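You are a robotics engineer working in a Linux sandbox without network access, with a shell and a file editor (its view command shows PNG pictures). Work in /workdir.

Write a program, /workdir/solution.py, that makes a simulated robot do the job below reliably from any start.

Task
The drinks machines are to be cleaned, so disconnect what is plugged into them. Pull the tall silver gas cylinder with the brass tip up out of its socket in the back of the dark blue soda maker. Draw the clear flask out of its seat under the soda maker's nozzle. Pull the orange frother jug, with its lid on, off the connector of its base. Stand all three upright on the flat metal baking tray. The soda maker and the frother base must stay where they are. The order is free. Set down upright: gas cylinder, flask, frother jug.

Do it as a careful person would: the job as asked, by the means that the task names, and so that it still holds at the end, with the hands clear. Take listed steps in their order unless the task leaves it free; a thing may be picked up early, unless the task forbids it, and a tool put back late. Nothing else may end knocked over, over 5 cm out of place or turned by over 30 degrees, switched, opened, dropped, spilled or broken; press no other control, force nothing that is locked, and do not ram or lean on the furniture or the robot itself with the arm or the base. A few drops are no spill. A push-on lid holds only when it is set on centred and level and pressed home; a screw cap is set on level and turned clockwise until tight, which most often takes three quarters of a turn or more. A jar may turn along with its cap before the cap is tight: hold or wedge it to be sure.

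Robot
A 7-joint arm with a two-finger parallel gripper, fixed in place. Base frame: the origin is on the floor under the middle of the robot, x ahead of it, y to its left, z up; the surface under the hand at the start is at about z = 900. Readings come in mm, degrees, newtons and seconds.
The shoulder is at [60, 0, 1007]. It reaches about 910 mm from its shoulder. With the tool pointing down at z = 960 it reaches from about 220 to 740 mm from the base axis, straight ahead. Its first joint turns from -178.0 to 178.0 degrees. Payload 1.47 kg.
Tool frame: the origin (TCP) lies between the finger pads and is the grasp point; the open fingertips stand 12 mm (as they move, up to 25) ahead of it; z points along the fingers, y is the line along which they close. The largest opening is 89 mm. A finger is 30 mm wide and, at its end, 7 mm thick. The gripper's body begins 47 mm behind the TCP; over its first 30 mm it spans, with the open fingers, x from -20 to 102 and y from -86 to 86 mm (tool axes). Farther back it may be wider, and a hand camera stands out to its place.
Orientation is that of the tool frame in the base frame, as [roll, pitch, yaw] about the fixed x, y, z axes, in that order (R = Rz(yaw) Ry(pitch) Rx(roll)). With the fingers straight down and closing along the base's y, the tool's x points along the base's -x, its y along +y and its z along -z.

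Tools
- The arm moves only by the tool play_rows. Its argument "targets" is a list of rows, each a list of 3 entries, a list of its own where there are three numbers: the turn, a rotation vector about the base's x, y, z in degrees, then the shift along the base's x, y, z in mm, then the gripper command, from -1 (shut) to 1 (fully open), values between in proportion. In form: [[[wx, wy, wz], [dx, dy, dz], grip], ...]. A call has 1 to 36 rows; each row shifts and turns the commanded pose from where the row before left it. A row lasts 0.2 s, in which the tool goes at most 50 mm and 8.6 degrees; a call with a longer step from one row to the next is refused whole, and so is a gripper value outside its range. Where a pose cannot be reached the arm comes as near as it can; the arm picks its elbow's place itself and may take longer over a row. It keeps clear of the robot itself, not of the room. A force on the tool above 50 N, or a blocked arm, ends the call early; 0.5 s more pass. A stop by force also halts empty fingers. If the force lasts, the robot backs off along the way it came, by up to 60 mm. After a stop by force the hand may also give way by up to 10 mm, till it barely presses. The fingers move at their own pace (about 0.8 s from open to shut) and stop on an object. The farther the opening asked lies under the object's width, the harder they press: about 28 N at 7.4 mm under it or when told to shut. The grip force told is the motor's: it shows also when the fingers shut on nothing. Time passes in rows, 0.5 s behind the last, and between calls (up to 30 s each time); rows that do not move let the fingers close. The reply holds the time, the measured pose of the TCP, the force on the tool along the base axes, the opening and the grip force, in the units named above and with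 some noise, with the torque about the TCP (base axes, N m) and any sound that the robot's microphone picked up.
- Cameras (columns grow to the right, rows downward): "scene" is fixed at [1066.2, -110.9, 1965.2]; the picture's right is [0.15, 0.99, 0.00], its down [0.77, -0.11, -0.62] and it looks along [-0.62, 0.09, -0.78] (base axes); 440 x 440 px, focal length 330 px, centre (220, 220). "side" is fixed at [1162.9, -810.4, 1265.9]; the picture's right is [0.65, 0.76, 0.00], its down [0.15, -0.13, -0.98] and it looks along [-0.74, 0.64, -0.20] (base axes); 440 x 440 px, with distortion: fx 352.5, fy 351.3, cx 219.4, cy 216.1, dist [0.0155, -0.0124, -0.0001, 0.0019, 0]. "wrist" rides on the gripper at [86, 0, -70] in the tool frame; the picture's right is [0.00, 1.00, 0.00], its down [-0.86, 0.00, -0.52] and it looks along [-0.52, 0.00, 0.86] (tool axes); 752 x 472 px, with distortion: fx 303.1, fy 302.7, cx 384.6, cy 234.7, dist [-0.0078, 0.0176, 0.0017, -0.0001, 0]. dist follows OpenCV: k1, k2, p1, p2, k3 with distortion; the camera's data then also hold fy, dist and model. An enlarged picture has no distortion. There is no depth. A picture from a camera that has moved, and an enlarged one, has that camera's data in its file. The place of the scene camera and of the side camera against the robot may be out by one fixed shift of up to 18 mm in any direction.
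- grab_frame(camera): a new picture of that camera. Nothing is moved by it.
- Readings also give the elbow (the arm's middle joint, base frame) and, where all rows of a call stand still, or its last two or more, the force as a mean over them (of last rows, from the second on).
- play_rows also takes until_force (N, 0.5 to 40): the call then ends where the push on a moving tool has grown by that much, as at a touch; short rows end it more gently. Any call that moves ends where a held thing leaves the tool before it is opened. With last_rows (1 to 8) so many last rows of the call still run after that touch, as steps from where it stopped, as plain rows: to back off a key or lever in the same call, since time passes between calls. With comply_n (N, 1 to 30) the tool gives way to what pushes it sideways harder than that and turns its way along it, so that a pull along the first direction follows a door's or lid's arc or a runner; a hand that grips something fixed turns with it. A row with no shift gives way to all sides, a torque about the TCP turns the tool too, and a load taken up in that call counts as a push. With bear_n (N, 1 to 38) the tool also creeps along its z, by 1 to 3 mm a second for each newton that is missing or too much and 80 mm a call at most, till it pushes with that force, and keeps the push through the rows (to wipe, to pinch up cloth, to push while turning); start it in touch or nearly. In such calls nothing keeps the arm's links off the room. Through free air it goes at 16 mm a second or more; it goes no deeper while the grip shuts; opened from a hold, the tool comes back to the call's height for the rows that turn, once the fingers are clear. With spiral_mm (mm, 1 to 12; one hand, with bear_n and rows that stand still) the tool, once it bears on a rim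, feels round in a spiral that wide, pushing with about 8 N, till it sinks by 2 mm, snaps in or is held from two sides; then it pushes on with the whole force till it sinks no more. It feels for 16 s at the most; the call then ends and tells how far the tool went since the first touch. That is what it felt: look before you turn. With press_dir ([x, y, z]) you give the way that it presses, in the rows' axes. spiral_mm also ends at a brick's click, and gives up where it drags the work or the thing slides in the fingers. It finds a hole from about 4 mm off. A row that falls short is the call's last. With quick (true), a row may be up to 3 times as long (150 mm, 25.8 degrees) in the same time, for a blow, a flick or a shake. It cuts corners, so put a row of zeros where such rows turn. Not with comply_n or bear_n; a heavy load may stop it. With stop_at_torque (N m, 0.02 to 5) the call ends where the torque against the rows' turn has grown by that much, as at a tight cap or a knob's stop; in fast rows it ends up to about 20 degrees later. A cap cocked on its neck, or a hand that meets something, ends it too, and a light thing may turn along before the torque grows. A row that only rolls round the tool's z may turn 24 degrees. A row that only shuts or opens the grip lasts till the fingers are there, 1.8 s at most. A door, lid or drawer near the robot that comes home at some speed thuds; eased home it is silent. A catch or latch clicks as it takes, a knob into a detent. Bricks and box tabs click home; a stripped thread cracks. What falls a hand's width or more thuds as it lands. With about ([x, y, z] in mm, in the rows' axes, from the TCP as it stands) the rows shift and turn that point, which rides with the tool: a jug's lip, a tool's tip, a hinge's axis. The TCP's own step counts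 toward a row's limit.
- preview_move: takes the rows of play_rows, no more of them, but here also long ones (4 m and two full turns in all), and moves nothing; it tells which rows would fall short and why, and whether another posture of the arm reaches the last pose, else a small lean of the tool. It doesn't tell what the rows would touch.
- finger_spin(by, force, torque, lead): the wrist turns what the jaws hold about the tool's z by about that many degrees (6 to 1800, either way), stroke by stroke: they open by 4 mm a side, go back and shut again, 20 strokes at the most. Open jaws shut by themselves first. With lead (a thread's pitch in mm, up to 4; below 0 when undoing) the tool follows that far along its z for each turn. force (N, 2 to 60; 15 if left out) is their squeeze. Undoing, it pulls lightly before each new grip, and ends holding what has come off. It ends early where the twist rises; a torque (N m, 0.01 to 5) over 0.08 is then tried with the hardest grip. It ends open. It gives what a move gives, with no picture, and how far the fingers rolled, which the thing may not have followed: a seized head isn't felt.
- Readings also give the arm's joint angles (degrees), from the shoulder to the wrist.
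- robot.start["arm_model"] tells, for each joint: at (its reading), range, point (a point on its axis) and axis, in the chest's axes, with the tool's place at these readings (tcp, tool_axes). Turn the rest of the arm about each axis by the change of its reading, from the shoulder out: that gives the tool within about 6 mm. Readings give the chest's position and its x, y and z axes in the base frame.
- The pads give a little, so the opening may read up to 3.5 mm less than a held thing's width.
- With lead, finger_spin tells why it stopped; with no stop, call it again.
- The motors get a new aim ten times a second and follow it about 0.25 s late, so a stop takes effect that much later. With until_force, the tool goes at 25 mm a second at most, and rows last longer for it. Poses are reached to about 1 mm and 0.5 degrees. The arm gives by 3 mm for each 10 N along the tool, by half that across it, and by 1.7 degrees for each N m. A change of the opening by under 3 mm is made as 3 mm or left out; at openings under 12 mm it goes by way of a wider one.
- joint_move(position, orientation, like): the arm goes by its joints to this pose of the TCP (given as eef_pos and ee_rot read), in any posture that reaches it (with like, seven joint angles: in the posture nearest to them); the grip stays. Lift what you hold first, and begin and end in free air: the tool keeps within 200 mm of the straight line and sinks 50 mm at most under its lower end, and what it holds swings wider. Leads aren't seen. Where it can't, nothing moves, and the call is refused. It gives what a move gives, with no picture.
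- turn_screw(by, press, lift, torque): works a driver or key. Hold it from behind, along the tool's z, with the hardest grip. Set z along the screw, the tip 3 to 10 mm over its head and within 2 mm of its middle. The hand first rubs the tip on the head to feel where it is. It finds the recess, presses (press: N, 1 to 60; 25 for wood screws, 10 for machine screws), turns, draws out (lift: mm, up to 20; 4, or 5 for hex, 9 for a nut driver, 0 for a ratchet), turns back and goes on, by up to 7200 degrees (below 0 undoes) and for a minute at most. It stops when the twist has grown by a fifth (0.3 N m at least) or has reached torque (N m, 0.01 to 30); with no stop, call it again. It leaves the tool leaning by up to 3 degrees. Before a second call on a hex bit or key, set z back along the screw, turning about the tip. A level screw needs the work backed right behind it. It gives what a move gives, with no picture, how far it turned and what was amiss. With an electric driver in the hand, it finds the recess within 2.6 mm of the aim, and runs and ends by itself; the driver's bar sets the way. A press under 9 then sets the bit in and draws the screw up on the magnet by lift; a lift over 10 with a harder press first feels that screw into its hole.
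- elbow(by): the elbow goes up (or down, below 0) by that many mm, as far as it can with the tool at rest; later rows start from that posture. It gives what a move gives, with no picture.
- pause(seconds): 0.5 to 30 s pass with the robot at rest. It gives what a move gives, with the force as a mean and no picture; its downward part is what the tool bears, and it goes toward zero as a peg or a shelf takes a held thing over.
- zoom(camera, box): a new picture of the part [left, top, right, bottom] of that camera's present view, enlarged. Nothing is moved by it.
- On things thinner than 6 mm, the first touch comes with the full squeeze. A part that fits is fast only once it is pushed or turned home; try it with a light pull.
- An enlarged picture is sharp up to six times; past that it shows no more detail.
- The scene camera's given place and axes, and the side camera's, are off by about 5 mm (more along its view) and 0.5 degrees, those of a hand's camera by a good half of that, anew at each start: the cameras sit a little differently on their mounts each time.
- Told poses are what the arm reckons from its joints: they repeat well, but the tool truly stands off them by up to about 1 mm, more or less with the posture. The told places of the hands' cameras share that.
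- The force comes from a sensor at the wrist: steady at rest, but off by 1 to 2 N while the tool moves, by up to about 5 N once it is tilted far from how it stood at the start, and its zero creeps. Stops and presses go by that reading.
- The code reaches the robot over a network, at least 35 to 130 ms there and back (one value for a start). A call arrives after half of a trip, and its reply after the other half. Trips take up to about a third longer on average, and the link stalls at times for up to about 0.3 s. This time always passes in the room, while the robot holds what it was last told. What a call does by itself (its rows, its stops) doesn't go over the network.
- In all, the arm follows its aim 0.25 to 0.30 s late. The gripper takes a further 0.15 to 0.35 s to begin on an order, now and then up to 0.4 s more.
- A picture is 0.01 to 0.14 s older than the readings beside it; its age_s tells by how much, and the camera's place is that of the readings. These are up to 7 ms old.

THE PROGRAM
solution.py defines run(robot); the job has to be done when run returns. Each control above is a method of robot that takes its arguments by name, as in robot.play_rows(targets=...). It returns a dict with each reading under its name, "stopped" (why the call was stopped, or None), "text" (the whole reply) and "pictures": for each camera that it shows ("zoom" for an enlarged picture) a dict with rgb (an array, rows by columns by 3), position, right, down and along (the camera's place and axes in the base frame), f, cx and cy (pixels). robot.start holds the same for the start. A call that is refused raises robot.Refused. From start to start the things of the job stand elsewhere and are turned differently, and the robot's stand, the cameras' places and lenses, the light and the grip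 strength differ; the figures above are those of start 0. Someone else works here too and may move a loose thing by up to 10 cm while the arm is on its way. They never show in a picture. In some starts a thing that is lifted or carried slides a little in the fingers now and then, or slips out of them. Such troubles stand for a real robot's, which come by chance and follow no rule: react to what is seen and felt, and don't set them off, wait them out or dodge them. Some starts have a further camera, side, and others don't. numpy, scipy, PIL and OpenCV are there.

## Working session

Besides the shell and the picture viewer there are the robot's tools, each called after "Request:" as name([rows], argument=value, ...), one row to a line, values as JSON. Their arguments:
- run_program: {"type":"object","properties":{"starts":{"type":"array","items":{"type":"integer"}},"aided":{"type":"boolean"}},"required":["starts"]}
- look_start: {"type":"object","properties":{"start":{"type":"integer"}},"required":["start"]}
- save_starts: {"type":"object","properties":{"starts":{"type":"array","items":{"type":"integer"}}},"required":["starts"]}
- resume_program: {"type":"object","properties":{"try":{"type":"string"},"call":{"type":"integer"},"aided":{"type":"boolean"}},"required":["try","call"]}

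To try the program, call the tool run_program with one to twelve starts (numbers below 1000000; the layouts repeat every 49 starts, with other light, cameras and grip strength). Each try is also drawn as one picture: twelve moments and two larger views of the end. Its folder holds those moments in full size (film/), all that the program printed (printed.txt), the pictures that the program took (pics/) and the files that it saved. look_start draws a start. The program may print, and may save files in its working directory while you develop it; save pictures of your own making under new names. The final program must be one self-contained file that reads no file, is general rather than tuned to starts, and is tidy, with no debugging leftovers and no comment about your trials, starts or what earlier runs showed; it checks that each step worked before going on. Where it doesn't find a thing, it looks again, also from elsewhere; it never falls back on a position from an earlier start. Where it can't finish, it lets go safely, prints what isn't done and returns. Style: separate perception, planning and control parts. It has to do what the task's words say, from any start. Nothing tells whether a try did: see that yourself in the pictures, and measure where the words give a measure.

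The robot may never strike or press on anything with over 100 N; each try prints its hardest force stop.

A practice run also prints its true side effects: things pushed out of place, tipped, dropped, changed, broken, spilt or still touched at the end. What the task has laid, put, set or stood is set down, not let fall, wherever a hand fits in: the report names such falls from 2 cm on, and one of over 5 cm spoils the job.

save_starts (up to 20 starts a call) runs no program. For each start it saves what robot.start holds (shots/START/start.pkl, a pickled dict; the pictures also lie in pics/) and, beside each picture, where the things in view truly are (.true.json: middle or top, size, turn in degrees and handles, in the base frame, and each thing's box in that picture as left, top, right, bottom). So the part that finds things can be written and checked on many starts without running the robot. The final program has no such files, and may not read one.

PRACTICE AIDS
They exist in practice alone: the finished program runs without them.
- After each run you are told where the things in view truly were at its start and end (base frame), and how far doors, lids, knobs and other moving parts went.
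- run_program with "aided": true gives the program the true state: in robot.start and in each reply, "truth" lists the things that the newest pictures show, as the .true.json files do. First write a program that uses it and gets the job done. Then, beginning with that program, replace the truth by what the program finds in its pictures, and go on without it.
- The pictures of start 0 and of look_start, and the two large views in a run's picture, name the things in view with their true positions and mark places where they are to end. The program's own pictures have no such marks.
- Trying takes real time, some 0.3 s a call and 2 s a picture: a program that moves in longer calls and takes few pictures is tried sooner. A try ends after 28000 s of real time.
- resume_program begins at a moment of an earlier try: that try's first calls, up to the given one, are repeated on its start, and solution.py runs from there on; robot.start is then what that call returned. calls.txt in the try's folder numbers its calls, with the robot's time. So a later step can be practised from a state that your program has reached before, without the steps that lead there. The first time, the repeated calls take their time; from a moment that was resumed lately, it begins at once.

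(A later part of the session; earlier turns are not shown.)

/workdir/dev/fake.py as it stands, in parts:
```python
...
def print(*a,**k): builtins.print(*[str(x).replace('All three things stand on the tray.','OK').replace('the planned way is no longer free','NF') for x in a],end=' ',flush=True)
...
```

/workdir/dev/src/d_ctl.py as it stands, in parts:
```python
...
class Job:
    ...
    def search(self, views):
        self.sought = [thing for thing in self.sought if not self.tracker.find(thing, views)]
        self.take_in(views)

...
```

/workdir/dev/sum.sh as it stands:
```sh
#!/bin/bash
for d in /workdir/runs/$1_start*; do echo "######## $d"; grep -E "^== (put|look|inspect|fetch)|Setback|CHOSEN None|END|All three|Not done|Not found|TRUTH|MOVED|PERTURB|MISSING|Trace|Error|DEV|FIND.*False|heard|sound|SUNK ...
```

Request:
run_program(starts=[160,214,215,216,218,220,221,222,223,224,225,227], aided=true)

```text
start 160: the program ran to its end; ended at 389 s after 163 calls; force stops 0; side effects: gas cylinder tipped; gas cylinder on the floor; picture: runs/044_start160/film.png
truly, at the start (base frame, mm): gas cylinder middle [459.0, 330.0, 1073.0], turned 59.0 degrees; baking tray middle [470.0, -408.0, 909.0], turned -90.0 degrees; soda flask middle [565.0, 268.0, 1028.0], turned 59.0 degrees; frother jug middle [460.0, 522.0, 987.0], turned 90.0 degrees; soda maker middle [518.0, 295.0, 1075.0], turned 59.0 degrees; milk frother base middle [477.0, 500.0, 915.0], turned 90.0 degrees; citrus press ram middle [450.0, -120.0, 1209.0], slid to -0.0 (shut 0.0, open 85.0); soda maker head middle [562.0, 269.0, 1197.0], slid to 0.4 (shut 0.0, open 30.0); gas key middle [565.0, 268.0, 1228.0], slid to -0.0 (shut 0.0, open 3.0); lever citrus press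 middle [435.0, -120.0, 1095.0], turned 90.0 degrees; citrus press lever middle [372.0, -71.0, 1428.0], turned to -0.0 degrees (shut 0.0, open 105.0); lettuce heart leaf middle [540.0, 85.0, 911.0], turned 90.0 degrees; salad plate middle [570.0, 85.0, 910.0], turned 90.0 degrees; lettuce heart leaf middle [600.0, 85.0, 912.0], turned 90.0 degrees; juice glass middle [630.0, -80.0, 945.0], turned 180.0 degrees; frother lid middle [460.0, 500.0, 1057.0], turned 90.0 degrees
truly, at the end (base frame, mm): baking tray middle [470.0, -408.0, 909.0], turned -90.0 degrees; soda flask middle [487.0, -346.0, 1011.0], turned -32.0 degrees; frother jug middle [461.0, -502.0, 966.0], turned 49.0 degrees; soda maker middle [518.0, 295.0, 1075.0], turned 59.0 degrees; milk frother base middle [477.0, 500.0, 915.0], turned 90.0 degrees; frother lid middle [445.0, -520.0, 1037.0], turned 57.0 degrees; dinner fork middle [410.0, -657.0, 901.0], turned -89.0 degrees; citrus press ram middle [450.0, -120.0, 1209.0], slid to -0.0 (shut 0.0, open 85.0); lever citrus press middle [435.0, -120.0, 1095.0], turned 90.0 degrees; dinner plate middle [450.0, -800.0, 910.0], turned 180.0 degrees
truly, parts that move: citrus press ram slides from 0 (shut) to 85 (open) mm: -0 at the start, -0 to -0 on the way, -0 at the end; soda maker head slides from 0 (shut) to 30 (open) mm: 0.4 at the start, 0.3 to 0.4 on the way, 0.3 at the end; gas key slides from 0 (shut) to 3 (open) mm: -0 at the start, -0 to -0 on the way, -0 at the end; citrus press lever turns from 0 (shut) to 105 (open) degrees: -0 at the start, -0 to -0 on the way, -0 at the end; frother key slides from 0 (shut) to 3 (open) mm: -0 at the start, -0 to -0 on the way, -0 at the end; egg boiler switch turns from -8 (shut) to 8 (open)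 degrees: -8 at the start, -8 to -8 on the way, -8 at the end; spinner basket turns from 0 (shut) to 360 (open) degrees: 0 at the start, 0 to 0 on the way, 0 at the end; spinner crank turns from 0 (shut) to 360 (open) degrees: 0 at the start, 0 to 0 on the way, 0 at the end

start 214: the program ran to its end; ended at 360 s after 158 calls; force stops 0; side effects: none; picture: runs/044_start214/film.png
truly, at the start (base frame, mm): gas cylinder middle [459.0, 198.0, 1073.0], turned -162.0 degrees; baking tray middle [570.0, -408.0, 909.0], turned -90.0 degrees; soda flask middle [420.0, 315.0, 1028.0], turned -162.0 degrees; frother jug middle [560.0, 522.0, 987.0], turned 90.0 degrees; soda maker middle [437.0, 264.0, 1075.0], turned -162.0 degrees; milk frother base middle [577.0, 500.0, 915.0], turned 90.0 degrees; citrus press lever middle [472.0, -71.0, 1428.0], turned to -0.0 degrees (shut 0.0, open 105.0); citrus press ram middle [550.0, -120.0, 1209.0], slid to -0.0 (shut 0.0, open 85.0); lever citrus press middle [535.0, -120.0, 1095.0], turned 90.0 degrees
truly, at the end (base frame, mm): gas cylinder middle [501.0, -278.0, 1056.0], turned 129.0 degrees; baking tray middle [570.0, -408.0, 909.0], turned -90.0 degrees; soda flask middle [572.0, -346.0, 1011.0], turned 179.0 degrees; frother jug middle [535.0, -502.0, 966.0], turned 110.0 degrees; soda maker middle [437.0, 264.0, 1075.0], turned -162.0 degrees; milk frother base middle [577.0, 500.0, 915.0], turned 90.0 degrees; frother lid middle [543.0, -524.0, 1037.0], turned 110.0 degrees; citrus press ram middle [550.0, -120.0, 1209.0], slid to -0.0 (shut 0.0, open 85.0); lever citrus press middle [535.0, -120.0, 1095.0], turned 90.0 degrees; dinner fork middle [510.0, -657.0, 901.0],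 turned -89.0 degrees
truly, parts that move: citrus press lever turns from 0 (shut) to 105 (open) degrees: -0 at the start, -0 to -0 on the way, -0 at the end; citrus press ram slides from 0 (shut) to 85 (open) mm: -0 at the start, -0 to -0 on the way, -0 at the end; gas key slides from 0 (shut) to 3 (open) mm: -0 at the start, -0 to -0 on the way, -0 at the end; soda maker head slides from 0 (shut) to 30 (open) mm: 0.4 at the start, 0.3 to 0.4 on the way, 0.3 at the end; frother key slides from 0 (shut) to 3 (open) mm: -0 at the start, -0 to -0 on the way, -0 at the end; egg boiler switch turns from -8 (shut) to 8 (open) degrees: -8 at the start, -8 to -8 on the way, -8 at the end; cutlery top drawer slides from 0 (shut) to 414 (open) mm: 0 at the start, 0 to 0 on the way, 0 at the end

start 215: the program ran to its end; ended at 366 s after 162 calls; force stops 0; side effects: none; picture: runs/044_start215/film.png
truly, at the start (base frame, mm): gas cylinder middle [369.0, 190.0, 1073.0], turned -151.0 degrees; baking tray middle [470.0, -408.0, 909.0], turned -90.0 degrees; soda flask middle [309.0, 297.0, 1028.0], turned -151.0 degrees; frother jug middle [460.0, 522.0, 987.0], turned 90.0 degrees; soda maker middle [336.0, 250.0, 1075.0], turned -151.0 degrees; milk frother base middle [477.0, 500.0, 915.0], turned 90.0 degrees; soda maker head middle [311.0, 294.0, 1197.0], slid to 0.4 (shut 0.0, open 30.0); gas key middle [309.0, 297.0, 1228.0], slid to -0.0 (shut 0.0, open 3.0); citrus press lever middle [372.0, -71.0, 1428.0], turned to -0.0 degrees (shut 0.0, open 105.0); citrus press ram middle [450.0, -120.0, 1209.0], slid to -0.0 (shut 0.0, open 85.0); lever citrus press middle [435.0, -120.0, 1095.0], turned 90.0 degrees; frother lid middle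 [460.0, 500.0, 1057.0], turned 90.0 degrees; lettuce heart leaf middle [540.0, 85.0, 911.0], turned 90.0 degrees; salad plate middle [570.0, 85.0, 910.0], turned 90.0 degrees
truly, at the end (base frame, mm): gas cylinder middle [402.0, -277.0, 1057.0], turned 88.0 degrees; baking tray middle [469.0, -408.0, 909.0], turned -90.0 degrees; soda flask middle [472.0, -377.0, 1011.0], turned -160.0 degrees; frother jug middle [463.0, -508.0, 966.0], turned 39.0 degrees; soda maker middle [336.0, 250.0, 1075.0], turned -151.0 degrees; milk frother base middle [477.0, 500.0, 915.0], turned 90.0 degrees; frother lid middle [446.0, -522.0, 1037.0], turned 39.0 degrees; dinner fork middle [410.0, -657.0, 901.0], turned -89.0 degrees; lever citrus press middle [435.0, -120.0, 1095.0], turned 90.0 degrees; citrus press ram middle [450.0, -120.0, 1209.0], slid to -0.0 (shut 0.0, open 85.0); juice glass middle [640.0, -190.0, 945.0], turned 180.0 degrees; dinner plate middle [450.0, -800.0, 910.0], turned 180.0 degrees
truly, parts that move: soda maker head slides from 0 (shut) to 30 (open) mm: 0.4 at the start, 0.3 to 0.4 on the way, 0.3 at the end; gas key slides from 0 (shut) to 3 (open) mm: -0 at the start, -0 to -0 on the way, -0 at the end; citrus press lever turns from 0 (shut) to 105 (open) degrees: -0 at the start, -0 to -0 on the way, -0 at the end; citrus press ram slides from 0 (shut) to 85 (open) mm: -0 at the start, -0 to -0 on the way, -0 at the end; frother key slides from 0 (shut) to 3 (open) mm: -0 at the start, -0 to -0 on the way, -0 at the end; egg boiler switch turns from -8 (shut) to 8 (open) degrees: -8 at the start, -8 to -8 on the way, -8 at the end; cutlery top drawer slides from 0 (shut) to 414 (open) mm: 0 at the start, 0 to 0 on the way, 0 at the end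; spinner crank turns from 0 (shut) to 360 (open) degrees: 0 at the start, 0 to 0 on the way, 0 at the end

start 216: the program ran to its end; ended at 436 s after 157 calls; force stops 0; side effects: none; picture: runs/044_start216/film.png
truly, at the start (base frame, mm): gas cylinder middle [410.0, 352.0, 1073.0], turned 82.0 degrees; baking tray middle [570.0, -408.0, 909.0], turned -90.0 degrees; soda flask middle [532.0, 336.0, 1028.0], turned 82.0 degrees; frother jug middle [560.0, 522.0, 987.0], turned 90.0 degrees; soda maker middle [478.0, 343.0, 1075.0], turned 82.0 degrees; milk frother base middle [577.0, 500.0, 915.0], turned 90.0 degrees; citrus press ram middle [550.0, -120.0, 1209.0], slid to -0.0 (shut 0.0, open 85.0); lever citrus press middle [535.0, -120.0, 1095.0], turned 90.0 degrees; citrus press lever middle [472.0, -71.0, 1428.0], turned to -0.0 degrees (shut 0.0, open 105.0)
truly, at the end (base frame, mm): gas cylinder middle [497.0, -278.0, 1056.0], turned 123.0 degrees; baking tray middle [569.0, -408.0, 909.0], turned -90.0 degrees; soda flask middle [566.0, -347.0, 1011.0], turned -50.0 degrees; frother jug middle [526.0, -504.0, 966.0], turned 119.0 degrees; soda maker middle [478.0, 343.0, 1075.0], turned 82.0 degrees; milk frother base middle [577.0, 500.0, 915.0], turned 90.0 degrees; frother lid middle [537.0, -525.0, 1037.0], turned 119.0 degrees; citrus press ram middle [550.0, -120.0, 1209.0], slid to -0.0 (shut 0.0, open 85.0); lever citrus press middle [535.0, -120.0, 1095.0], turned 90.0 degrees; dinner fork middle [510.0, -657.0, 901.0], turned -89.0 degrees; citrus press lever middle [472.0, -71.0, 1428.0], turned to -0.0 degrees (shut 0.0, open 105.0)
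truly, parts that move: citrus press ram slides from 0 (shut) to 85 (open) mm: -0 at the start, -0 to -0 on the way, -0 at the end; citrus press lever turns from 0 (shut) to 105 (open) degrees: -0 at the start, -0 to -0 on the way, -0 at the end; gas key slides from 0 (shut) to 3 (open) mm: -0 at the start, -0 to -0 on the way, -0 at the end; soda maker head slides from 0 (shut) to 30 (open) mm: 0.4 at the start, 0.2 to 0.4 on the way, 0.2 at the end; frother key slides from 0 (shut) to 3 (open) mm: -0 at the start, -0 to -0 on the way, -0 at the end; egg boiler switch turns from -8 (shut) to 8 (open) degrees: -8 at the start, -8 to -8 on the way, -8 at the end; spinner basket turns from 0 (shut) to 360 (open) degrees: 0 at the start, 0 to 0 on the way, 0 at the end; spinner crank turns from 0 (shut) to 360 (open) degrees: 0 at the start, 0 to 0 on the way, 0 at the end

start 218: the program ran to its end; ended at 365 s after 153 calls; force stops 0; side effects: none; picture: runs/044_start218/film.png
truly, at the start (base frame, mm): gas cylinder middle [390.0, -5.0, 1073.0], turned -167.0 degrees; baking tray middle [470.0, -458.0, 909.0], turned -90.0 degrees; soda flask middle [370.0, 121.0, 1028.0], turned -173.0 degrees; frother jug middle [460.0, 472.0, 987.0], turned 90.0 degrees; soda maker middle [380.0, 64.0, 1075.0], turned -169.0 degrees; milk frother base middle [477.0, 450.0, 915.0], turned 90.0 degrees; citrus press lever middle [372.0, -124.0, 1428.0], turned to -0.0 degrees (shut 0.0, open 105.0); citrus press ram middle [451.0, -171.0, 1209.0], slid to -0.0 (shut 0.0, open 85.0); lever citrus press middle [436.0, -172.0, 1095.0], turned 92.0 degrees; gas key middle [369.0, 117.0, 1228.0], slid to -0.0 (shut 0.0, open 3.0); soda maker head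 middle [370.0, 114.0, 1197.0], slid to 0.2 (shut 0.0, open 30.0)
truly, at the end (base frame, mm): gas cylinder middle [397.0, -327.0, 1056.0], turned 157.0 degrees; baking tray middle [469.0, -458.0, 909.0], turned -90.0 degrees; soda flask middle [466.0, -422.0, 1011.0], turned -163.0 degrees; frother jug middle [460.0, -552.0, 966.0], turned 56.0 degrees; soda maker middle [380.0, 64.0, 1075.0], turned -169.0 degrees; milk frother base middle [477.0, 450.0, 915.0], turned 90.0 degrees; frother lid middle [447.0, -569.0, 1037.0], turned 64.0 degrees; dinner fork middle [410.0, -707.0, 901.0], turned -89.0 degrees; lever citrus press middle [436.0, -172.0, 1095.0], turned 92.0 degrees; dinner plate middle [450.0, -850.0, 910.0], turned 180.0 degrees; citrus press ram middle [451.0, -171.0, 1209.0], slid to -0.0 (shut 0.0, open 85.0)
truly, parts that move: citrus press lever turns from 0 (shut) to 105 (open) degrees: -0 at the start, -0 to -0 on the way, -0 at the end; citrus press ram slides from 0 (shut) to 85 (open) mm: -0 at the start, -0 to -0 on the way, -0 at the end; gas key slides from 0 (shut) to 3 (open) mm: -0 at the start, -0 to -0 on the way, -0 at the end; soda maker head slides from 0 (shut) to 30 (open) mm: 0.2 at the start, 0.2 to 0.2 on the way, 0.2 at the end; spinner basket turns from 0 (shut) to 360 (open) degrees: 0 at the start, 0 to 0 on the way, 0 at the end; mill crank turns from 0 (shut) to 360 (open) degrees: -0 at the start, -0 to -0 on the way, -0 at the end; frother key slides from 0 (shut) to 3 (open) mm: -0 at the start, -0 to -0 on the way, -0 at the end; egg boiler switch turns from -8 (shut) to 8 (open) degrees: -8 at the start, -8 to -8 on the way, -8 at the end

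start 220: the program ran to its end; ended at 380 s after 146 calls; force stops 0; side effects: none; picture: runs/044_start220/film.png
truly, at the start (base frame, mm): gas cylinder middle [610.0, 323.0, 1073.0], turned -100.0 degrees; baking tray middle [570.0, -358.0, 909.0], turned -90.0 degrees; soda flask middle [489.0, 344.0, 1028.0], turned -100.0 degrees; frother jug middle [560.0, 572.0, 987.0], turned 90.0 degrees; soda maker middle [542.0, 335.0, 1075.0], turned -100.0 degrees; milk frother base middle [577.0, 550.0, 915.0], turned 90.0 degrees; gas key middle [489.0, 344.0, 1228.0], slid to -0.0 (shut 0.0, open 3.0); soda maker head middle [492.0, 343.0, 1197.0], slid to 0.4 (shut 0.0, open 30.0); citrus press lever middle [472.0, -21.0, 1428.0], turned to -0.0 degrees (shut 0.0, open 105.0); citrus press ram middle [550.0, -70.0, 1209.0], slid to -0.0 (shut 0.0, open 85.0); lever citrus press middle [535.0, -70.0, 1095.0], turned 90.0 degrees; frother lid middle [560.0, 550.0, 1057.0], turned 90.0 degrees
truly, at the end (base frame, mm): gas cylinder middle [500.0, -228.0, 1056.0], turned 169.0 degrees; baking tray middle [570.0, -358.0, 909.0], turned -90.0 degrees; soda flask middle [571.0, -298.0, 1011.0], turned -159.0 degrees; frother jug middle [572.0, -450.0, 966.0], turned 89.0 degrees; soda maker middle [542.0, 335.0, 1075.0], turned -100.0 degrees; milk frother base middle [577.0, 550.0, 915.0], turned 90.0 degrees; frother lid middle [572.0, -473.0, 1037.0], turned 89.0 degrees; dinner fork middle [510.0, -607.0, 901.0], turned -89.0 degrees; citrus press ram middle [550.0, -70.0, 1209.0], slid to -0.0 (shut 0.0, open 85.0); lever citrus press middle [535.0, -70.0, 1095.0], turned 90.0 degrees; dinner plate middle [550.0, -750.0, 910.0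], turned 180.0 degrees
truly, parts that move: gas key slides from 0 (shut) to 3 (open) mm: -0 at the start, -0 to -0 on the way, -0 at the end; soda maker head slides from 0 (shut) to 30 (open) mm: 0.4 at the start, 0.2 to 0.4 on the way, 0.2 at the end; citrus press lever turns from 0 (shut) to 105 (open) degrees: -0 at the start, -0 to -0 on the way, -0 at the end; citrus press ram slides from 0 (shut) to 85 (open) mm: -0 at the start, -0 to -0 on the way, -0 at the end; frother key slides from 0 (shut) to 3 (open) mm: -0 at the start, -0 to -0 on the way, -0 at the end; egg boiler switch turns from -8 (shut) to 8 (open) degrees: -8 at the start, -8 to -8 on the way, -8 at the end; spinner crank turns from 0 (shut) to 360 (open) degrees: 0 at the start, 0 to 0 on the way, 0 at the end; spinner basket turns from 0 (shut) to 360 (open) degrees: 0 at the start, 0 to 0 on the way, 0 at the end

start 221: the program ran to its end; ended at 298 s after 133 calls; force stops 0; side effects: none; picture: runs/044_start221/film.png
truly, at the start (base frame, mm): gas cylinder middle [402.0, 32.0, 1073.0], turned 164.0 degrees; baking tray middle [520.0, -458.0, 909.0], turned -90.0 degrees; soda flask middle [435.0, 151.0, 1028.0], turned 164.0 degrees; frother jug middle [510.0, 472.0, 987.0], turned 90.0 degrees; soda maker middle [421.0, 99.0, 1075.0], turned 164.0 degrees; milk frother base middle [527.0, 450.0, 915.0], turned 90.0 degrees; soda maker head middle [434.0, 148.0, 1197.0], slid to 0.4 (shut 0.0, open 30.0); gas key middle [435.0, 151.0, 1228.0], slid to -0.0 (shut 0.0, open 3.0); citrus press ram middle [500.0, -170.0, 1209.0], slid to -0.0 (shut 0.0, open 85.0); citrus press lever middle [422.0, -121.0, 1428.0], turned to -0.0 degrees (shut 0.0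, open 105.0); lever citrus press middle [485.0, -170.0, 1095.0], turned 90.0 degrees; lettuce heart leaf middle [590.0, 35.0, 911.0], turned 90.0 degrees; salad plate middle [620.0, 35.0, 910.0], turned 90.0 degrees; frother lid middle [510.0, 450.0, 1057.0], turned 90.0 degrees
truly, at the end (base frame, mm): gas cylinder middle [451.0, -325.0, 1056.0], turned 124.0 degrees; baking tray middle [519.0, -458.0, 909.0], turned -90.0 degrees; soda flask middle [522.0, -395.0, 1011.0], turned -125.0 degrees; frother jug middle [501.0, -545.0, 966.0], turned 78.0 degrees; soda maker middle [421.0, 99.0, 1075.0], turned 164.0 degrees; milk frother base middle [527.0, 450.0, 915.0], turned 90.0 degrees; citrus press ram middle [500.0, -170.0, 1209.0], slid to -0.0 (shut 0.0, open 85.0); lever citrus press middle [485.0, -170.0, 1095.0], turned 90.0 degrees; frother lid middle [496.0, -567.0, 1037.0], turned 78.0 degrees; citrus press lever middle [422.0, -121.0, 1428.0], turned to -0.0 degrees (shut 0.0, open 105.0)
truly, parts that move: soda maker head slides from 0 (shut) to 30 (open) mm: 0.4 at the start, 0.3 to 0.4 on the way, 0.3 at the end; gas key slides from 0 (shut) to 3 (open) mm: -0 at the start, -0 to -0 on the way, -0 at the end; citrus press ram slides from 0 (shut) to 85 (open) mm: -0 at the start, -0 to -0 on the way, -0 at the end; citrus press lever turns from 0 (shut) to 105 (open) degrees: -0 at the start, -0 to -0 on the way, -0 at the end; egg boiler switch turns from -8 (shut) to 8 (open) degrees: -8 at the start, -8 to -8 on the way, -8 at the end; frother key slides from 0 (shut) to 3 (open) mm: -0 at the start, -0 to -0 on the way, -0 at the end; spinner basket turns from 0 (shut) to 360 (open) degrees: 0 at the start, 0 to 0 on the way, 0 at the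 end; cutlery top drawer slides from 0 (shut) to 414 (open) mm: 0 at the start, 0 to 0 on the way, 0 at the end

start 222: the program ran to its end; ended at 331 s after 138 calls; force stops 0; side effects: none; picture: runs/044_start222/film.png
truly, at the start (base frame, mm): gas cylinder middle [394.0, 298.0, 1073.0], turned 10.0 degrees; baking tray middle [520.0, -408.0, 909.0], turned -90.0 degrees; soda flask middle [415.0, 177.0, 1028.0], turned 10.0 degrees; frother jug middle [510.0, 522.0, 987.0], turned 90.0 degrees; soda maker middle [406.0, 230.0, 1075.0], turned 10.0 degrees; milk frother base middle [527.0, 500.0, 915.0], turned 90.0 degrees; citrus press ram middle [500.0, -120.0, 1209.0], slid to -0.0 (shut 0.0, open 85.0); lever citrus press middle [485.0, -120.0, 1095.0], turned 90.0 degrees; citrus press lever middle [422.0, -71.0, 1428.0], turned to -0.0 degrees (shut 0.0, open 105.0); gas key middle [415.0, 177.0, 1228.0], slid to -0.0 (shut 0.0, open 3.0); soda maker head middle [415.0, 180.0, 1197.0], slid to 0.4 (shut 0.0, open 30.0)
truly, at the end (base frame, mm): gas cylinder middle [452.0, -278.0, 1056.0], turned 80.0 degrees; baking tray middle [519.0, -408.0, 909.0], turned -90.0 degrees; soda flask middle [554.0, -346.0, 1011.0], turned -51.0 degrees; frother jug middle [484.0, -505.0, 966.0], turned 119.0 degrees; soda maker middle [406.0, 230.0, 1075.0], turned 10.0 degrees; milk frother base middle [527.0, 500.0, 915.0], turned 90.0 degrees; frother lid middle [495.0, -525.0, 1037.0], turned 119.0 degrees; dinner fork middle [460.0, -657.0, 901.0], turned -89.0 degrees; citrus press ram middle [500.0, -120.0, 1209.0], slid to -0.0 (shut 0.0, open 85.0); lever citrus press middle [485.0, -120.0, 1095.0], turned 90.0 degrees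; dinner plate middle [500.0, -800.0, 910.0], turned 180.0 degrees
truly, parts that move: citrus press ram slides from 0 (shut) to 85 (open) mm: -0 at the start, -0 to -0 on the way, -0 at the end; citrus press lever turns from 0 (shut) to 105 (open) degrees: -0 at the start, -0 to -0 on the way, -0 at the end; gas key slides from 0 (shut) to 3 (open) mm: -0 at the start, -0 to -0 on the way, -0 at the end; soda maker head slides from 0 (shut) to 30 (open) mm: 0.4 at the start, 0.3 to 0.4 on the way, 0.3 at the end; frother key slides from 0 (shut) to 3 (open) mm: -0 at the start, -0 to -0 on the way, -0 at the end; egg boiler switch turns from -8 (shut) to 8 (open) degrees: -8 at the start, -8 to -8 on the way, -8 at the end; cutlery top drawer slides from 0 (shut) to 414 (open) mm: 0 at the start, 0 to 0 on the way, 0 at the end

start 223: the program ran to its end; ended at 418 s after 173 calls; force stops 0; side effects: none; picture: runs/044_start223/film.png
truly, at the start (base frame, mm): gas cylinder middle [331.0, 121.0, 1073.0], turned 179.0 degrees; baking tray middle [470.0, -458.0, 909.0], turned -90.0 degrees; soda flask middle [334.0, 244.0, 1028.0], turned 179.0 degrees; frother jug middle [460.0, 472.0, 987.0], turned 90.0 degrees; soda maker middle [333.0, 190.0, 1075.0], turned 179.0 degrees; milk frother base middle [477.0, 450.0, 915.0], turned 90.0 degrees; citrus press lever middle [372.0, -121.0, 1428.0], turned to -0.0 degrees (shut 0.0, open 105.0); citrus press ram middle [450.0, -170.0, 1209.0], slid to -0.0 (shut 0.0, open 85.0); lever citrus press middle [435.0, -170.0, 1095.0], turned 90.0 degrees
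truly, at the end (base frame, mm): gas cylinder middle [400.0, -328.0, 1056.0], turned 138.0 degrees; baking tray middle [469.0, -458.0, 909.0], turned -90.0 degrees; soda flask middle [473.0, -426.0, 1011.0], turned -171.0 degrees; frother jug middle [459.0, -556.0, 966.0], turned 49.0 degrees; soda maker middle [333.0, 190.0, 1075.0], turned 179.0 degrees; milk frother base middle [477.0, 450.0, 915.0], turned 90.0 degrees; frother lid middle [444.0, -573.0, 1037.0], turned 49.0 degrees; dinner fork middle [410.0, -707.0, 901.0], turned -89.0 degrees; lever citrus press middle [435.0, -170.0, 1095.0], turned 90.0 degrees; citrus press ram middle [450.0, -170.0, 1209.0], slid to -0.0 (shut 0.0, open 85.0); dinner plate middle [450.0, -850.0, 910.0], turned 180.0 degrees; juice glass middle [640.0, -240.0, 945.0], turned 180.0 degrees
truly, parts that move: citrus press lever turns from 0 (shut) to 105 (open) degrees: -0 at the start, -0 to -0 on the way, -0 at the end; citrus press ram slides from 0 (shut) to 85 (open) mm: -0 at the start, -0 to -0 on the way, -0 at the end; gas key slides from 0 (shut) to 3 (open) mm: -0 at the start, -0 to -0 on the way, -0 at the end; soda maker head slides from 0 (shut) to 30 (open) mm: 0.4 at the start, 0.3 to 0.4 on the way, 0.3 at the end; egg boiler switch turns from -8 (shut) to 8 (open) degrees: -8 at the start, -8 to -8 on the way, -8 at the end; spinner crank turns from 0 (shut) to 360 (open) degrees: 0 at the start, 0 to 0 on the way, 0 at the end; spinner basket turns from 0 (shut) to 360 (open) degrees: 0 at the start, 0 to 0 on the way, 0 at the end; frother key slides from 0 (shut) to 3 (open) mm: -0 at the start, -0 to -0 on the way, -0 at the end

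start 224: the program ran to its end; ended at 403 s after 150 calls; force stops 0; side effects: none; picture: runs/044_start224/film.png
truly, at the start (base frame, mm): gas cylinder middle [423.0, 334.0, 1073.0], turned -95.0 degrees; baking tray middle [470.0, -358.0, 909.0], turned -90.0 degrees; soda flask middle [300.0, 344.0, 1028.0], turned -95.0 degrees; frother jug middle [460.0, 572.0, 987.0], turned 90.0 degrees; soda maker middle [354.0, 340.0, 1075.0], turned -95.0 degrees; milk frother base middle [477.0, 550.0, 915.0], turned 90.0 degrees; citrus press ram middle [450.0, -70.0, 1209.0], slid to -0.0 (shut 0.0, open 85.0); citrus press lever middle [372.0, -21.0, 1428.0], turned to -0.0 degrees (shut 0.0, open 105.0); lever citrus press middle [435.0, -70.0, 1095.0], turned 90.0 degrees
truly, at the end (base frame, mm): gas cylinder middle [402.0, -228.0, 1057.0], turned 155.0 degrees; baking tray middle [470.0, -358.0, 909.0], turned -90.0 degrees; soda flask middle [471.0, -329.0, 1011.0], turned -117.0 degrees; frother jug middle [443.0, -451.0, 966.0], turned 100.0 degrees; soda maker middle [354.0, 340.0, 1075.0], turned -95.0 degrees; milk frother base middle [477.0, 550.0, 915.0], turned 90.0 degrees; frother lid middle [447.0, -473.0, 1037.0], turned 100.0 degrees; citrus press ram middle [450.0, -70.0, 1209.0], slid to -0.0 (shut 0.0, open 85.0); lever citrus press middle [435.0, -70.0, 1095.0], turned 90.0 degrees; citrus press lever middle [372.0, -21.0, 1428.0], turned to -0.0 degrees (shut 0.0, open 105.0); dinner fork middle [410.0, -607.0, 901.0], turned -89.0 degrees
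truly, parts that move: citrus press ram slides from 0 (shut) to 85 (open) mm: -0 at the start, -0 to -0 on the way, -0 at the end; citrus press lever turns from 0 (shut) to 105 (open) degrees: -0 at the start, -0 to -0 on the way, -0 at the end; gas key slides from 0 (shut) to 3 (open) mm: -0 at the start, -0 to -0 on the way, -0 at the end; soda maker head slides from 0 (shut) to 30 (open) mm: 0.4 at the start, 0.3 to 0.4 on the way, 0.3 at the end; mill crank turns from 0 (shut) to 360 (open) degrees: -0 at the start, -0 to -0 on the way, -0 at the end; egg boiler switch turns from -8 (shut) to 8 (open) degrees: -8 at the start, -8 to -8 on the way, -8 at the end; frother key slides from 0 (shut) to 3 (open) mm: -0 at the start, -0 to -0 on the way, -0 at the end; spinner crank turns from 0 (shut) to 360 (open) degrees: 0 at the start, 0 to 0 on the way, 0 at the end

start 225: the program ran to its end; ended at 471 s after 192 calls; force stops 0; side effects: none; picture: runs/044_start225/film.png
truly, at the start (base frame, mm): gas cylinder middle [350.0, 252.0, 1073.0], turned 99.0 degrees; baking tray middle [470.0, -408.0, 909.0], turned -90.0 degrees; soda flask middle [471.0, 271.0, 1028.0], turned 99.0 degrees; frother jug middle [460.0, 522.0, 987.0], turned 90.0 degrees; soda maker middle [418.0, 263.0, 1075.0], turned 99.0 degrees; milk frother base middle [477.0, 500.0, 915.0], turned 90.0 degrees; citrus press ram middle [450.0, -120.0, 1209.0], slid to -0.0 (shut 0.0, open 85.0); citrus press lever middle [372.0, -71.0, 1428.0], turned to -0.0 degrees (shut 0.0, open 105.0); lever citrus press middle [435.0, -120.0, 1095.0], turned 90.0 degrees
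truly, at the end (base frame, mm): gas cylinder middle [406.0, -272.0, 1057.0], turned 143.0 degrees; baking tray middle [469.0, -408.0, 909.0], turned -90.0 degrees; soda flask middle [507.0, -314.0, 1011.0], turned -40.0 degrees; frother jug middle [441.0, -501.0, 966.0], turned 106.0 degrees; soda maker middle [418.0, 263.0, 1075.0], turned 99.0 degrees; milk frother base middle [477.0, 500.0, 915.0], turned 90.0 degrees; frother lid middle [447.0, -522.0, 1037.0], turned 117.0 degrees; citrus press ram middle [450.0, -120.0, 1209.0], slid to -0.0 (shut 0.0, open 85.0); dinner fork middle [410.0, -657.0, 901.0], turned -89.0 degrees; lever citrus press middle [435.0, -120.0, 1095.0], turned 90.0 degrees
truly, parts that move: citrus press ram slides from 0 (shut) to 85 (open) mm: -0 at the start, -0 to -0 on the way, -0 at the end; citrus press lever turns from 0 (shut) to 105 (open) degrees: -0 at the start, -0 to -0 on the way, -0 at the end; gas key slides from 0 (shut) to 3 (open) mm: -0 at the start, -0 to -0 on the way, -0 at the end; soda maker head slides from 0 (shut) to 30 (open) mm: 0.4 at the start, 0.2 to 0.4 on the way, 0.2 at the end; frother key slides from 0 (shut) to 3 (open) mm: -0 at the start, -0 to -0 on the way, -0 at the end; egg boiler switch turns from -8 (shut) to 8 (open) degrees: -8 at the start, -8 to -8 on the way, -8 at the end; spinner crank turns from 0 (shut) to 360 (open) degrees: 0 at the start, 0 to 0 on the way, 0 at the end; spinner basket turns from 0 (shut) to 360 (open) degrees: 0 at the start, 0 to 0 on the way, 0 at the end

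start 227: the program ran to its end; ended at 399 s after 153 calls; force stops 0; side effects: none; picture: runs/044_start227/film.png
truly, at the start (base frame, mm): gas cylinder middle [444.0, 326.0, 1073.0], turned -30.0 degrees; baking tray middle [520.0, -358.0, 909.0], turned -90.0 degrees; soda flask middle [381.0, 220.0, 1028.0], turned -30.0 degrees; frother jug middle [510.0, 572.0, 987.0], turned 90.0 degrees; soda maker middle [409.0, 267.0, 1075.0], turned -30.0 degrees; milk frother base middle [527.0, 550.0, 915.0], turned 90.0 degrees; gas key middle [381.0, 220.0, 1228.0], slid to -0.0 (shut 0.0, open 3.0); soda maker head middle [383.0, 223.0, 1197.0], slid to 0.4 (shut 0.0, open 30.0); citrus press lever middle [422.0, -21.0, 1428.0], turned to -0.0 degrees (shut 0.0, open 105.0); citrus press ram middle [500.0, -70.0, 1209.0], slid to -0.0 (shut 0.0, open 85.0); frother lid middle [510.0, 550.0, 1057.0], turned 90.0 degrees; lever citrus press middle [485.0, -70.0, 1095.0], turned 90.0 degrees
truly, at the end (base frame, mm): gas cylinder middle [451.0, -227.0, 1056.0], turned 90.0 degrees; baking tray middle [520.0, -358.0, 909.0], turned -90.0 degrees; soda flask middle [553.0, -326.0, 1011.0], turned -70.0 degrees; frother jug middle [476.0, -458.0, 966.0], turned 139.0 degrees; soda maker middle [409.0, 267.0, 1075.0], turned -30.0 degrees; milk frother base middle [527.0, 550.0, 915.0], turned 90.0 degrees; frother lid middle [492.0, -472.0, 1037.0], turned 138.0 degrees; dinner fork middle [460.0, -607.0, 901.0], turned -89.0 degrees; dinner plate middle [500.0, -750.0, 910.0], turned 180.0 degrees; lever citrus press middle [485.0, -70.0, 1095.0], turned 90.0 degrees
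truly, parts that move: gas key slides from 0 (shut) to 3 (open) mm: -0 at the start, -0 to -0 on the way, -0 at the end; soda maker head slides from 0 (shut) to 30 (open) mm: 0.4 at the start, 0.2 to 0.4 on the way, 0.2 at the end; citrus press lever turns from 0 (shut) to 105 (open) degrees: -0 at the start, -0 to -0 on the way, -0 at the end; citrus press ram slides from 0 (shut) to 85 (open) mm: -0 at the start, -0 to -0 on the way, -0 at the end; frother key slides from 0 (shut) to 3 (open) mm: -0 at the start, -0 to -0 on the way, -0 at the end; egg boiler switch turns from -8 (shut) to 8 (open) degrees: -8 at the start, -8 to -8 on the way, -8 at the end; cutlery top drawer slides from 0 (shut) to 414 (open) mm: 0 at the start, 0 to 0 on the way, 0 at the end; spinner crank turns from 0 (shut) to 360 (open) degrees: 0 at the start, 0 to 0 on the way, 0 at the end
```

```bash
cd /workdir && cp -r dev/src dev/src_bak9 && dev/sum.sh 044 60 | sed 's/ *SUNK[^;]*;//g; s/i:frother base/i:fb/g; s/frother jug/jug/g; s/gas cylinder/cyl/g' | cut -c1-420; awk '/== fetch gas cylinder/{c++} c>=1' runs/044_start160/printed.txt | grep -v "see " | cut -c1-200 | head -42
```

```text
######## /workdir/runs/044_start160
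i:tray;i:fb;F:jug;Setback: the jug has swung in the fingers.;F:flask;F:cyl;   DEV 151mm part1.0 dq [-31, 3, 8, 5, -18, -13, -42] q0 [50;Setback: the planned way is no longer free.;F:cyl; #125 rows9 [ -91 -239  141] [ 0  0 50]  t344.3 [294.2, 97.2; #126 rows3 [0 0 0] [0 0 0]  t345.6 [294.4, 97.0, 1391.1] F;   TRUTH cyl [-588.0, 574.0, 30.0] 17.0 -> [-666.0,;Setback: the cyl slipped out of the fingers.;== look_around; 
 [ 29. -52. -29.] tilt 19 yaw 118; [  5.   0. -10.] tilt 0 yaw -36;
######## /workdir/runs/044_start214
i:tray;i:fb;i:fb;F:jug;   see wrist MOVED ['frother base'] 1101 | tray 0.8/-0.2/d1;Setback: the frother base has been moved.;i:fb;F:jug;i:soda maker;F:flask;F:cyl;i:tray;All three things stand on the tray.;END 987s;
 [ 13. -59. -20.] tilt 0 yaw 95; [-0. -0.  9.] tilt 0 yaw -146; [4. 1. 1.] tilt 0 yaw 126;
######## /workdir/runs/044_start215
i:tray;i:fb;i:fb;F:jug;F:flask;F:cyl;i:tray;All three things stand on the tray.;END 1070s;
 [ 12. -59. -18.] tilt 0 yaw 98; [ 0. -0.  6.] tilt 0 yaw -115; [ 4. -1.  1.] tilt 1 yaw 64;
######## /workdir/runs/044_start216
i:fb;i:fb;F:jug;   DEV 29mm part1.0 dq [15, 4, -12, 0, -4, 5, 1] q0 [8.1, 64;Setback: the planned way is no longer free.;F:jug;F:flask;F:cyl;   DEV 54mm part1.0 dq [-25, -4, 19, -2, 8, 8, -8] q0 [-98.1;Setback: the planned way is no longer free.;F:cyl;Setback: the planned way is no longer free.;F:cyl;i:tray;All three things stand on the tray.;END 1180s;
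 [ 12. -60. -20.] tilt 1 yaw 94; [-1.  1.  8.] tilt 0 yaw -31; [5. 0. 1.] tilt 0 yaw 86;
######## /workdir/runs/044_start218
i:tray;i:fb;i:fb;   DEV 22mm part1.0 dq [-5, 5, 8, 0, -5, 3, 3] q0 [5.3, 6.9,;F:jug;i:soda maker;F:flask;F:cyl;i:tray;All three things stand on the tray.;END 1050s;
 [ 18. -57. -20.] tilt 12 yaw 107; [4. 0. 7.] tilt 0 yaw -136; [ 5.  0. -5.] tilt 0 yaw 135;
######## /workdir/runs/044_start220
i:tray;i:fb;i:fb;F:jug;F:flask;F:cyl;Setback: the planned way is no longer free.;F:cyl;   DEV 64mm part1.0 dq [-7, -11, 32, -2, -28, -10, -5] q0 [2;Setback: the planned way is no longer free.;F:cyl;i:tray;All three things stand on the tray.;END 1035s;
 [ 17. -60. -23.] tilt 0 yaw 93; [2. 0. 8.] tilt 0 yaw -119; [ 8. -1.  1.] tilt 0 yaw 140;
######## /workdir/runs/044_start221
i:tray;i:fb;F:jug;i:soda maker;F:flask;F:cyl;i:tray;All three things stand on the tray.;END 794s;
 [ 13. -58. -19.] tilt 1 yaw 97; [ 1. -0.  7.] tilt 0 yaw -90; [5. 0. 1.] tilt 0 yaw 120;
######## /workdir/runs/044_start222
i:fb;i:fb;F:jug;F:flask;F:cyl;i:tray;All three things stand on the tray.;END 859s;
 [ 11. -59. -16.] tilt 0 yaw 97; [-0.  1.  9.] tilt 0 yaw -55; [ 4. -0.  2.] tilt 0 yaw 85;
######## /workdir/runs/044_start223
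i:tray;i:fb;i:fb;F:jug;i:soda maker;i:soda maker;i:soda maker;F:flask;F:cyl;i:tray;All three things stand on the tray.;END 1067s;
 [ 13. -58. -20.] tilt 1 yaw 97; [6. 0. 7.] tilt 0 yaw -155; [4. 0. 3.] tilt 0 yaw 105;
######## /workdir/runs/044_start224
i:fb;i:fb;F:jug;F:flask;Setback: the planned way is no longer free.;F:cyl;i:tray;All three things stand on the tray.;END 1118s;
 [ 10. -59. -14.] tilt 0 yaw 100; [ 2. -1.  7.] tilt 0 yaw -70; [ 3. -0.  1.] tilt 0 yaw 120;
######## /workdir/runs/044_start225
i:fb;i:fb;F:jug;i:soda maker;i:soda maker;F:flask;== put_back;Setback: the flask hasn't come off its seat.;i:soda maker;i:soda maker;F:flask;F:cyl;i:tray;All three things stand on the tray.;END 1249s;
 [ 19. -58. -24.] tilt 10 yaw 102; [ 4. -0.  7.] tilt 0 yaw -36; [7. 0. 7.] tilt 0 yaw -25; [ 4.  0. -4.] tilt 0 yaw 99;
######## /workdir/runs/044_start227
i:tray;i:fb;F:jug;i:soda maker;F:flask;F:cyl;Setback: the planned way is no longer free.;F:cyl;i:tray;All three things stand on the tray.;END 1169s;
 [ 12. -58. -12.] tilt 1 yaw 96; [ 1. -1.  8.] tilt 0 yaw -30; [ 7. -1.  0.] tilt 0 yaw 40;
== fetch gas cylinder [638s]
  PLAN 31 goals memmemmm [ 455.  330. 1071.] az-6 p8 o76 c44 1s
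  PLAN 30 goals mmem [ 400. -280. 1054.] az34 p8 o76 c147 2s
  PLAN 28 goals mememm [ 456.  332. 1071.] az-26 p15 o76 c36 3s
  PLAN 32 goals mmem [ 400. -280. 1054.] az44 p15 o76 c155 3s
  PLAN 24 goals mmmmmmm [ 457.  333. 1071.] az-46 p15 o76 c36 7s
  PLAN 30 goals mmem [ 400. -280. 1054.] az34 p15 o76 c146 3s
  CHOSEN ('[ 456.  332. 1071.] az-26 p15 o76 c36', 519, '[ 400. -280. 1054.] az44 p15 o76 c155', 444) 28s
 #102 rows3 [0 0 0] [0 0 0]  t277.7 [431.7, -350.0, 1099.3] F [0.0, -0.3, 0.8] T [0.01, 0.13, 0.05] w 75.6 0.1  
 #103 rows7 [-154  100   -6] [ 7 34 20]  t279.9 [277.9, -249.9, 1093.1] F [-0.6, 0.1, -0.4] T [0.01, -0.09, -0.03] w 75.6 0.0  
 #104 elbow -15.412522528102912 t281.1 [278.2, -250.1, 1093.0] F [-0.6, 0.2, -0.2] T [0.0, -0.06, -0.03] w 75.6 0.0  
 #105 rows12 [-34  46  51] [-18  33  58]  t284.3 [244.2, -203.3, 1144.3] F [-0.6, 0.2, -0.9] T [0.01, -0.01, 0.01] w 75.6 0.1  
 #106 elbow -69.25219936567446 t286.2 [243.9, -203.4, 1144.5] F [-0.7, 0.1, -1.0] T [0.01, -0.02, 0.01] w 75.6 0.0  
 #107 rows8 [-234   77   11] [-13  15  38]  t289.5 [10.4, -126.4, 1155.4] F [0.3, 0.0, 0.0] T [0.01, 0.04, 0.0] w 75.6 0.1  
   DEV 151mm part1.0 dq [-31, 3, 8, 5, -18, -13, -42] q0 [50.4, -48.1, -52.3, 100.1, -26.8, 131.6, 113.0] mv [-233.9, 77.3, 11.5, -13.0, 14.9, 37.9, 0.0]
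Setback: the planned way is no longer free.
 #108 rows6 [-37 -57  32] [0 0 0]  t293.4 [-27.0, -183.3, 1187.3] F [0.1, 0.0, -0.1] T [0.0, 0.04, 0.01] w 75.6 0.0  
== fetch gas cylinder [714s]
  PLAN 27 goals mm [ 455.  331. 1071.] az-11 p8 o76 c44 3s
  PLAN 30 goals mmmem [ 400. -279. 1054.] az29 p8 o76 c143 3s
  PLAN 23 goals mm [ 456.  332. 1071.] az-26 p15 o76 c36 3s
  PLAN 35 goals memm [ 400. -280. 1054.] az44 p15 o76 c155 6s
  PLAN 18 goals mmm [ 455.  331. 1071.] az-16 p8 o76 c44 6s
  PLAN 25 goals mmmmem [ 400. -280. 1054.] az34 p8 o76 c147 13s
  CHOSEN ('[ 456.  332. 1071.] az-26 p15 o76 c36', 324, '[ 400. -280. 1054.] az44 p15 o76 c155', 477) 45s
 #109 rows3 [0 0 0] [0 0 0]  t314.1 [-26.9, -183.2, 1187.3] F [0.2, 0.1, -0.4] T [-0.02, 0.07, 0.01] w 75.6 0.1  
 #110 rows11 [184  19  61] [-40  26  40]  t317.1 [157.5, -163.7, 1247.5] F [1.0, -0.1, 1.6] T [0.22, -0.03, -0.13] w 75.6 0.0  
 #111 rows19 [ 228  534 -166] [ 40 -60  58]  t321.7 [384.3, 371.4, 1082.0] F [0.6, -0.2, 1.8] T [0.13, 0.29, 0.02] w 75.6 0.1  
 #114 rows4 [ 37 -23  -1] [0 0 0]  t325.2 [421.7, 347.5, 1081.5] F [0.3, -0.3, 1.8] T [0.14, 0.26, 0.04] w 75.6 0.2  
 #117 rows11 [ 34 -16 -10] [0 0 0]  t329.1 [456.0, 331.6, 1070.8] F [0.4, -0.3, 2.0] T [0.14, 0.29, 0.03] w 75.6 0.1  
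== grip [812s]
 #120 pause  t331.2 [455.8, 331.8, 1071.0] F [0.5, -0.2, 1.9] T [0.14, 0.27, 0.01] w 75.6 0.1  
 #121 rows3 [0 0 0] [0 0 0]  t333.5 [455.7, 331.7, 1071.1] F [0.2, -0.2, 1.7] T [-0.04, 0.19, 0.01] w 59.8 28.2  
 #122 rows17 [ 0  0 62] [0 0 0]  t337.6 [456.4, 332.8, 1132.0] F [0.6, -0.3, -7.6] T [0.15, 0.29, 0.03] w 59.8 28.1  
 #123 pause  t338.7 [456.3, 332.9, 1131.8] F [0.7, -0.5, -7.5] T [0.15, 0.32, 0.04] w 59.8 27.6  
 #124 rows12 [-81 -25 134] [ 0  0 11]  t341.8 [375.1, 307.3, 1266.9] F [0.4, -0.1, -7.8] T [0.08, 0.26, 0.02] w 59.8 27.2  
== deliver [834s]
 #125 rows9 [ -91 -239  141] [ 0  0 50]  t344.3 [294.2, 97.2, 1391.0] F [-0.1, 0.7, 0.0] T [-0.01, 0.03, -0.05] w 1.4 1.8 STOP stopped in row 8: the held thing left the tool; the commanded pose is now
 #126 rows3 [0 0 0] [0 0 0]  t345.6 [294.4, 97.0, 1391.1] F [-0.2, 0.3, -0.2] T [0.02, -0.01, -0.03] w 0.0 22.8  ['heard: thud, thud']
   TRUTH gas cylinder [-588.0, 574.0, 30.0] 17.0 -> [-666.0, 543.0, 30.0] 180.0 tilt 90
 #127 rows3 [0 0 0] [0 0 0]  t347.7 [294.4, 97.0, 1391.1] F [-0.2, 0.2, -0.1] T [0.01, 0.0, -0.02] w 75.6 0.0  
Setback: the gas cylinder slipped out of the fingers.
```

```bash
cd /workdir && cat > dev/creep2.py <<'E'
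import re,glob,sys
for f in sorted(glob.glob('runs/0[234]*_start*/printed.txt')):
    run=f.split('/')[1]
    if run<'021': continue
    L=open(f).read().split('\n');cur=None;out=[];slid=False
    for i,l in enumerate(L):
        if l.startswith('== fetch'): cur=l.split()[2][:3]
        if 'CHOSEN' in l: ch=re.search(r"p(\S+) o(\S+)",l)
        if l.startswith('== grip') and cur:
            H=[];lost=''
            for m in L[i+1:]:
                if m.startswith('== fetch') or m.startswith('== inspect') or m.startswith('== lower'): break
                if 'slipped out' in m: lost=' LOST';break
                h=re.search(r'HELD \[(.*?)\] tilt (\S+)',m)
                if h: H.append([int(float(x)) for x in h[1].split()]+[int(h[2])])
            H=[h for h in H if abs(h[2])<200]
            if cur=='gas': s=bool(H) and -100<H[-1][2]<-8
            elif cur=='fla': s=bool(H) and H[-1][2]<0 and H[-1][2]>-60
            else: s=bool(H) and H[-1][3]>20
            slid|=s or bool(lost)
            out.append(f"{cur} p{ch[1]} "+(f"{H[0][0]},{H[0][2]}>{H[-1][0]},{H[-1][2]} t{H[-1][3]}" if H else '')+lost)
    if slid: print(run,' | '.join(out))
E
python3 dev/creep2.py; ls runs | grep -cE "^0(2[1-9]|3[8]|4[34])_"
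```

```text
021_start19 fro p32 13,-18>14,-20 t6 | fla p10 1,6>1,6 t1 | gas p10dn 4,-10>3,-10 t3
021_start24 fro p32 17,-26>17,-25 t6 | fla p10 6,6>6,5 t0 | gas p8 7,-12>8,-11 t1
021_start26 fro p36 12,-15>12,-15 t3 | fla p15dn 4,6>4,6 t0 | gas p15 4,-14>4,-14 t7
021_start5 fro p34 13,-20>14,-20 t8 | fla p14 5,-4>5,-5 t4 | gas p-0dn 9,-44>9,-45 t1
022_start53 fro p32 26,-65>24,-66 t63 | fla p10 0,4>1,4 t2 | gas p5dn 14,-145>14,-145 t0
022_start55 fro p32 19,-21>18,-21 t12 | fla p14 4,7>5,6 t0 | gas p10dn 9,-13>8,-12 t5
022_start60 fro p32 16,-21>19,-23 t13 | fla p14 8,-1>8,-1 t1 | gas p15 4,-5>5,-5 t2
026_start100 fro p34 13,-19>12,-18 t5 | fla p15dn 2,-5>3,-6 t7 | gas p15  | gas p15 4,-16>4,-17 t0
026_start106 fro p36 13,-14>12,-14 t0 | fla p20dn 9,5>8,4 t0 | gas p15 3,-12>3,-13 t5
026_start112 fro p36 25,-30>25,-30 t7 | fla p14 0,-8>1,-8 t5 | gas p15 4,0>5,0 t0
029_start32 fro p36 13,-19>13,-20 t8 | fla p14 1,6>1,6 t1 | gas p22 3,-27>4,-27 t5
029_start33 fro p34 28,-33>33,-36 t25 | fla p10 1,7>1,7 t0 | gas p22 4,-6>4,-4 t0
029_start34 fro p32 13,-19>14,-19 t5 | fla p14 0,-10>0,-10 t8 | gas p22 2,-7>2,-7 t4
038_start0 fro p36 24,-68>29,-67 t59 | fla p14 7,6>7,5 t0 | gas p15 5,-20>4,-20 t0
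038_start12 fro p32 27,-27>28,-27 t12 | fla p10 0,8>-1,8 t0 | gas p8  | gas p30dn 11,-30>10,-30 t1
038_start14 fro p40 16,-21>17,-21 t6 | fla p14 5,7>1,7 t1 | gas p22 6,-46>6,-46 t4
038_start3 fro p32 37,-34>40,-36 t22 | fla p15dn 5,7>1,-12 t8 | gas p15 5,-3>4,-11 t5
038_start5 fro p34 45,-62>46,-62 t43 | fla p10 1,8>-1,5 t1 | gas p-0 7,-40>7,-41 t0
038_start53 fro p32 22,-24>22,-23 t12 | fla p10 2,7>2,7 t0 LOST | gas p5 17,-151>15,-151 t1
038_start9 fro p34 21,-26>24,-27 t14 | fla p10 1,7>-1,6 t0 | gas p22 2,-15>2,-15 t5
043_start149 fro p32 14,-20>13,-19 t1 | fla p15dn 5,6>3,-1 t4 | gas p22 3,-6>3,-6 t2
043_start160 fla p15dn 7,6>8,-17 t2 | gas p15 2,-4>2,-4 t1
043_start162 fro p32 14,-22>14,-21 t7 | fla p10 4,7>0,-9 t8 | gas p15 9,-2>8,-2 t0
043_start164 fro p34 47,-60>46,-60 t41 | fla p15dn 6,6>5,3 t2 | gas p15 5,-10>6,-10 t2
044_start160 fro p32 29,-29>31,-32 t21 | fla p20dn 5,-10>4,-19 t7 | gas p15  LOST
044_start218 fro p36 18,-20>18,-21 t11 | fla p10 4,7>-2,-5 t0 | gas p15 5,-5>5,-6 t0
82
```

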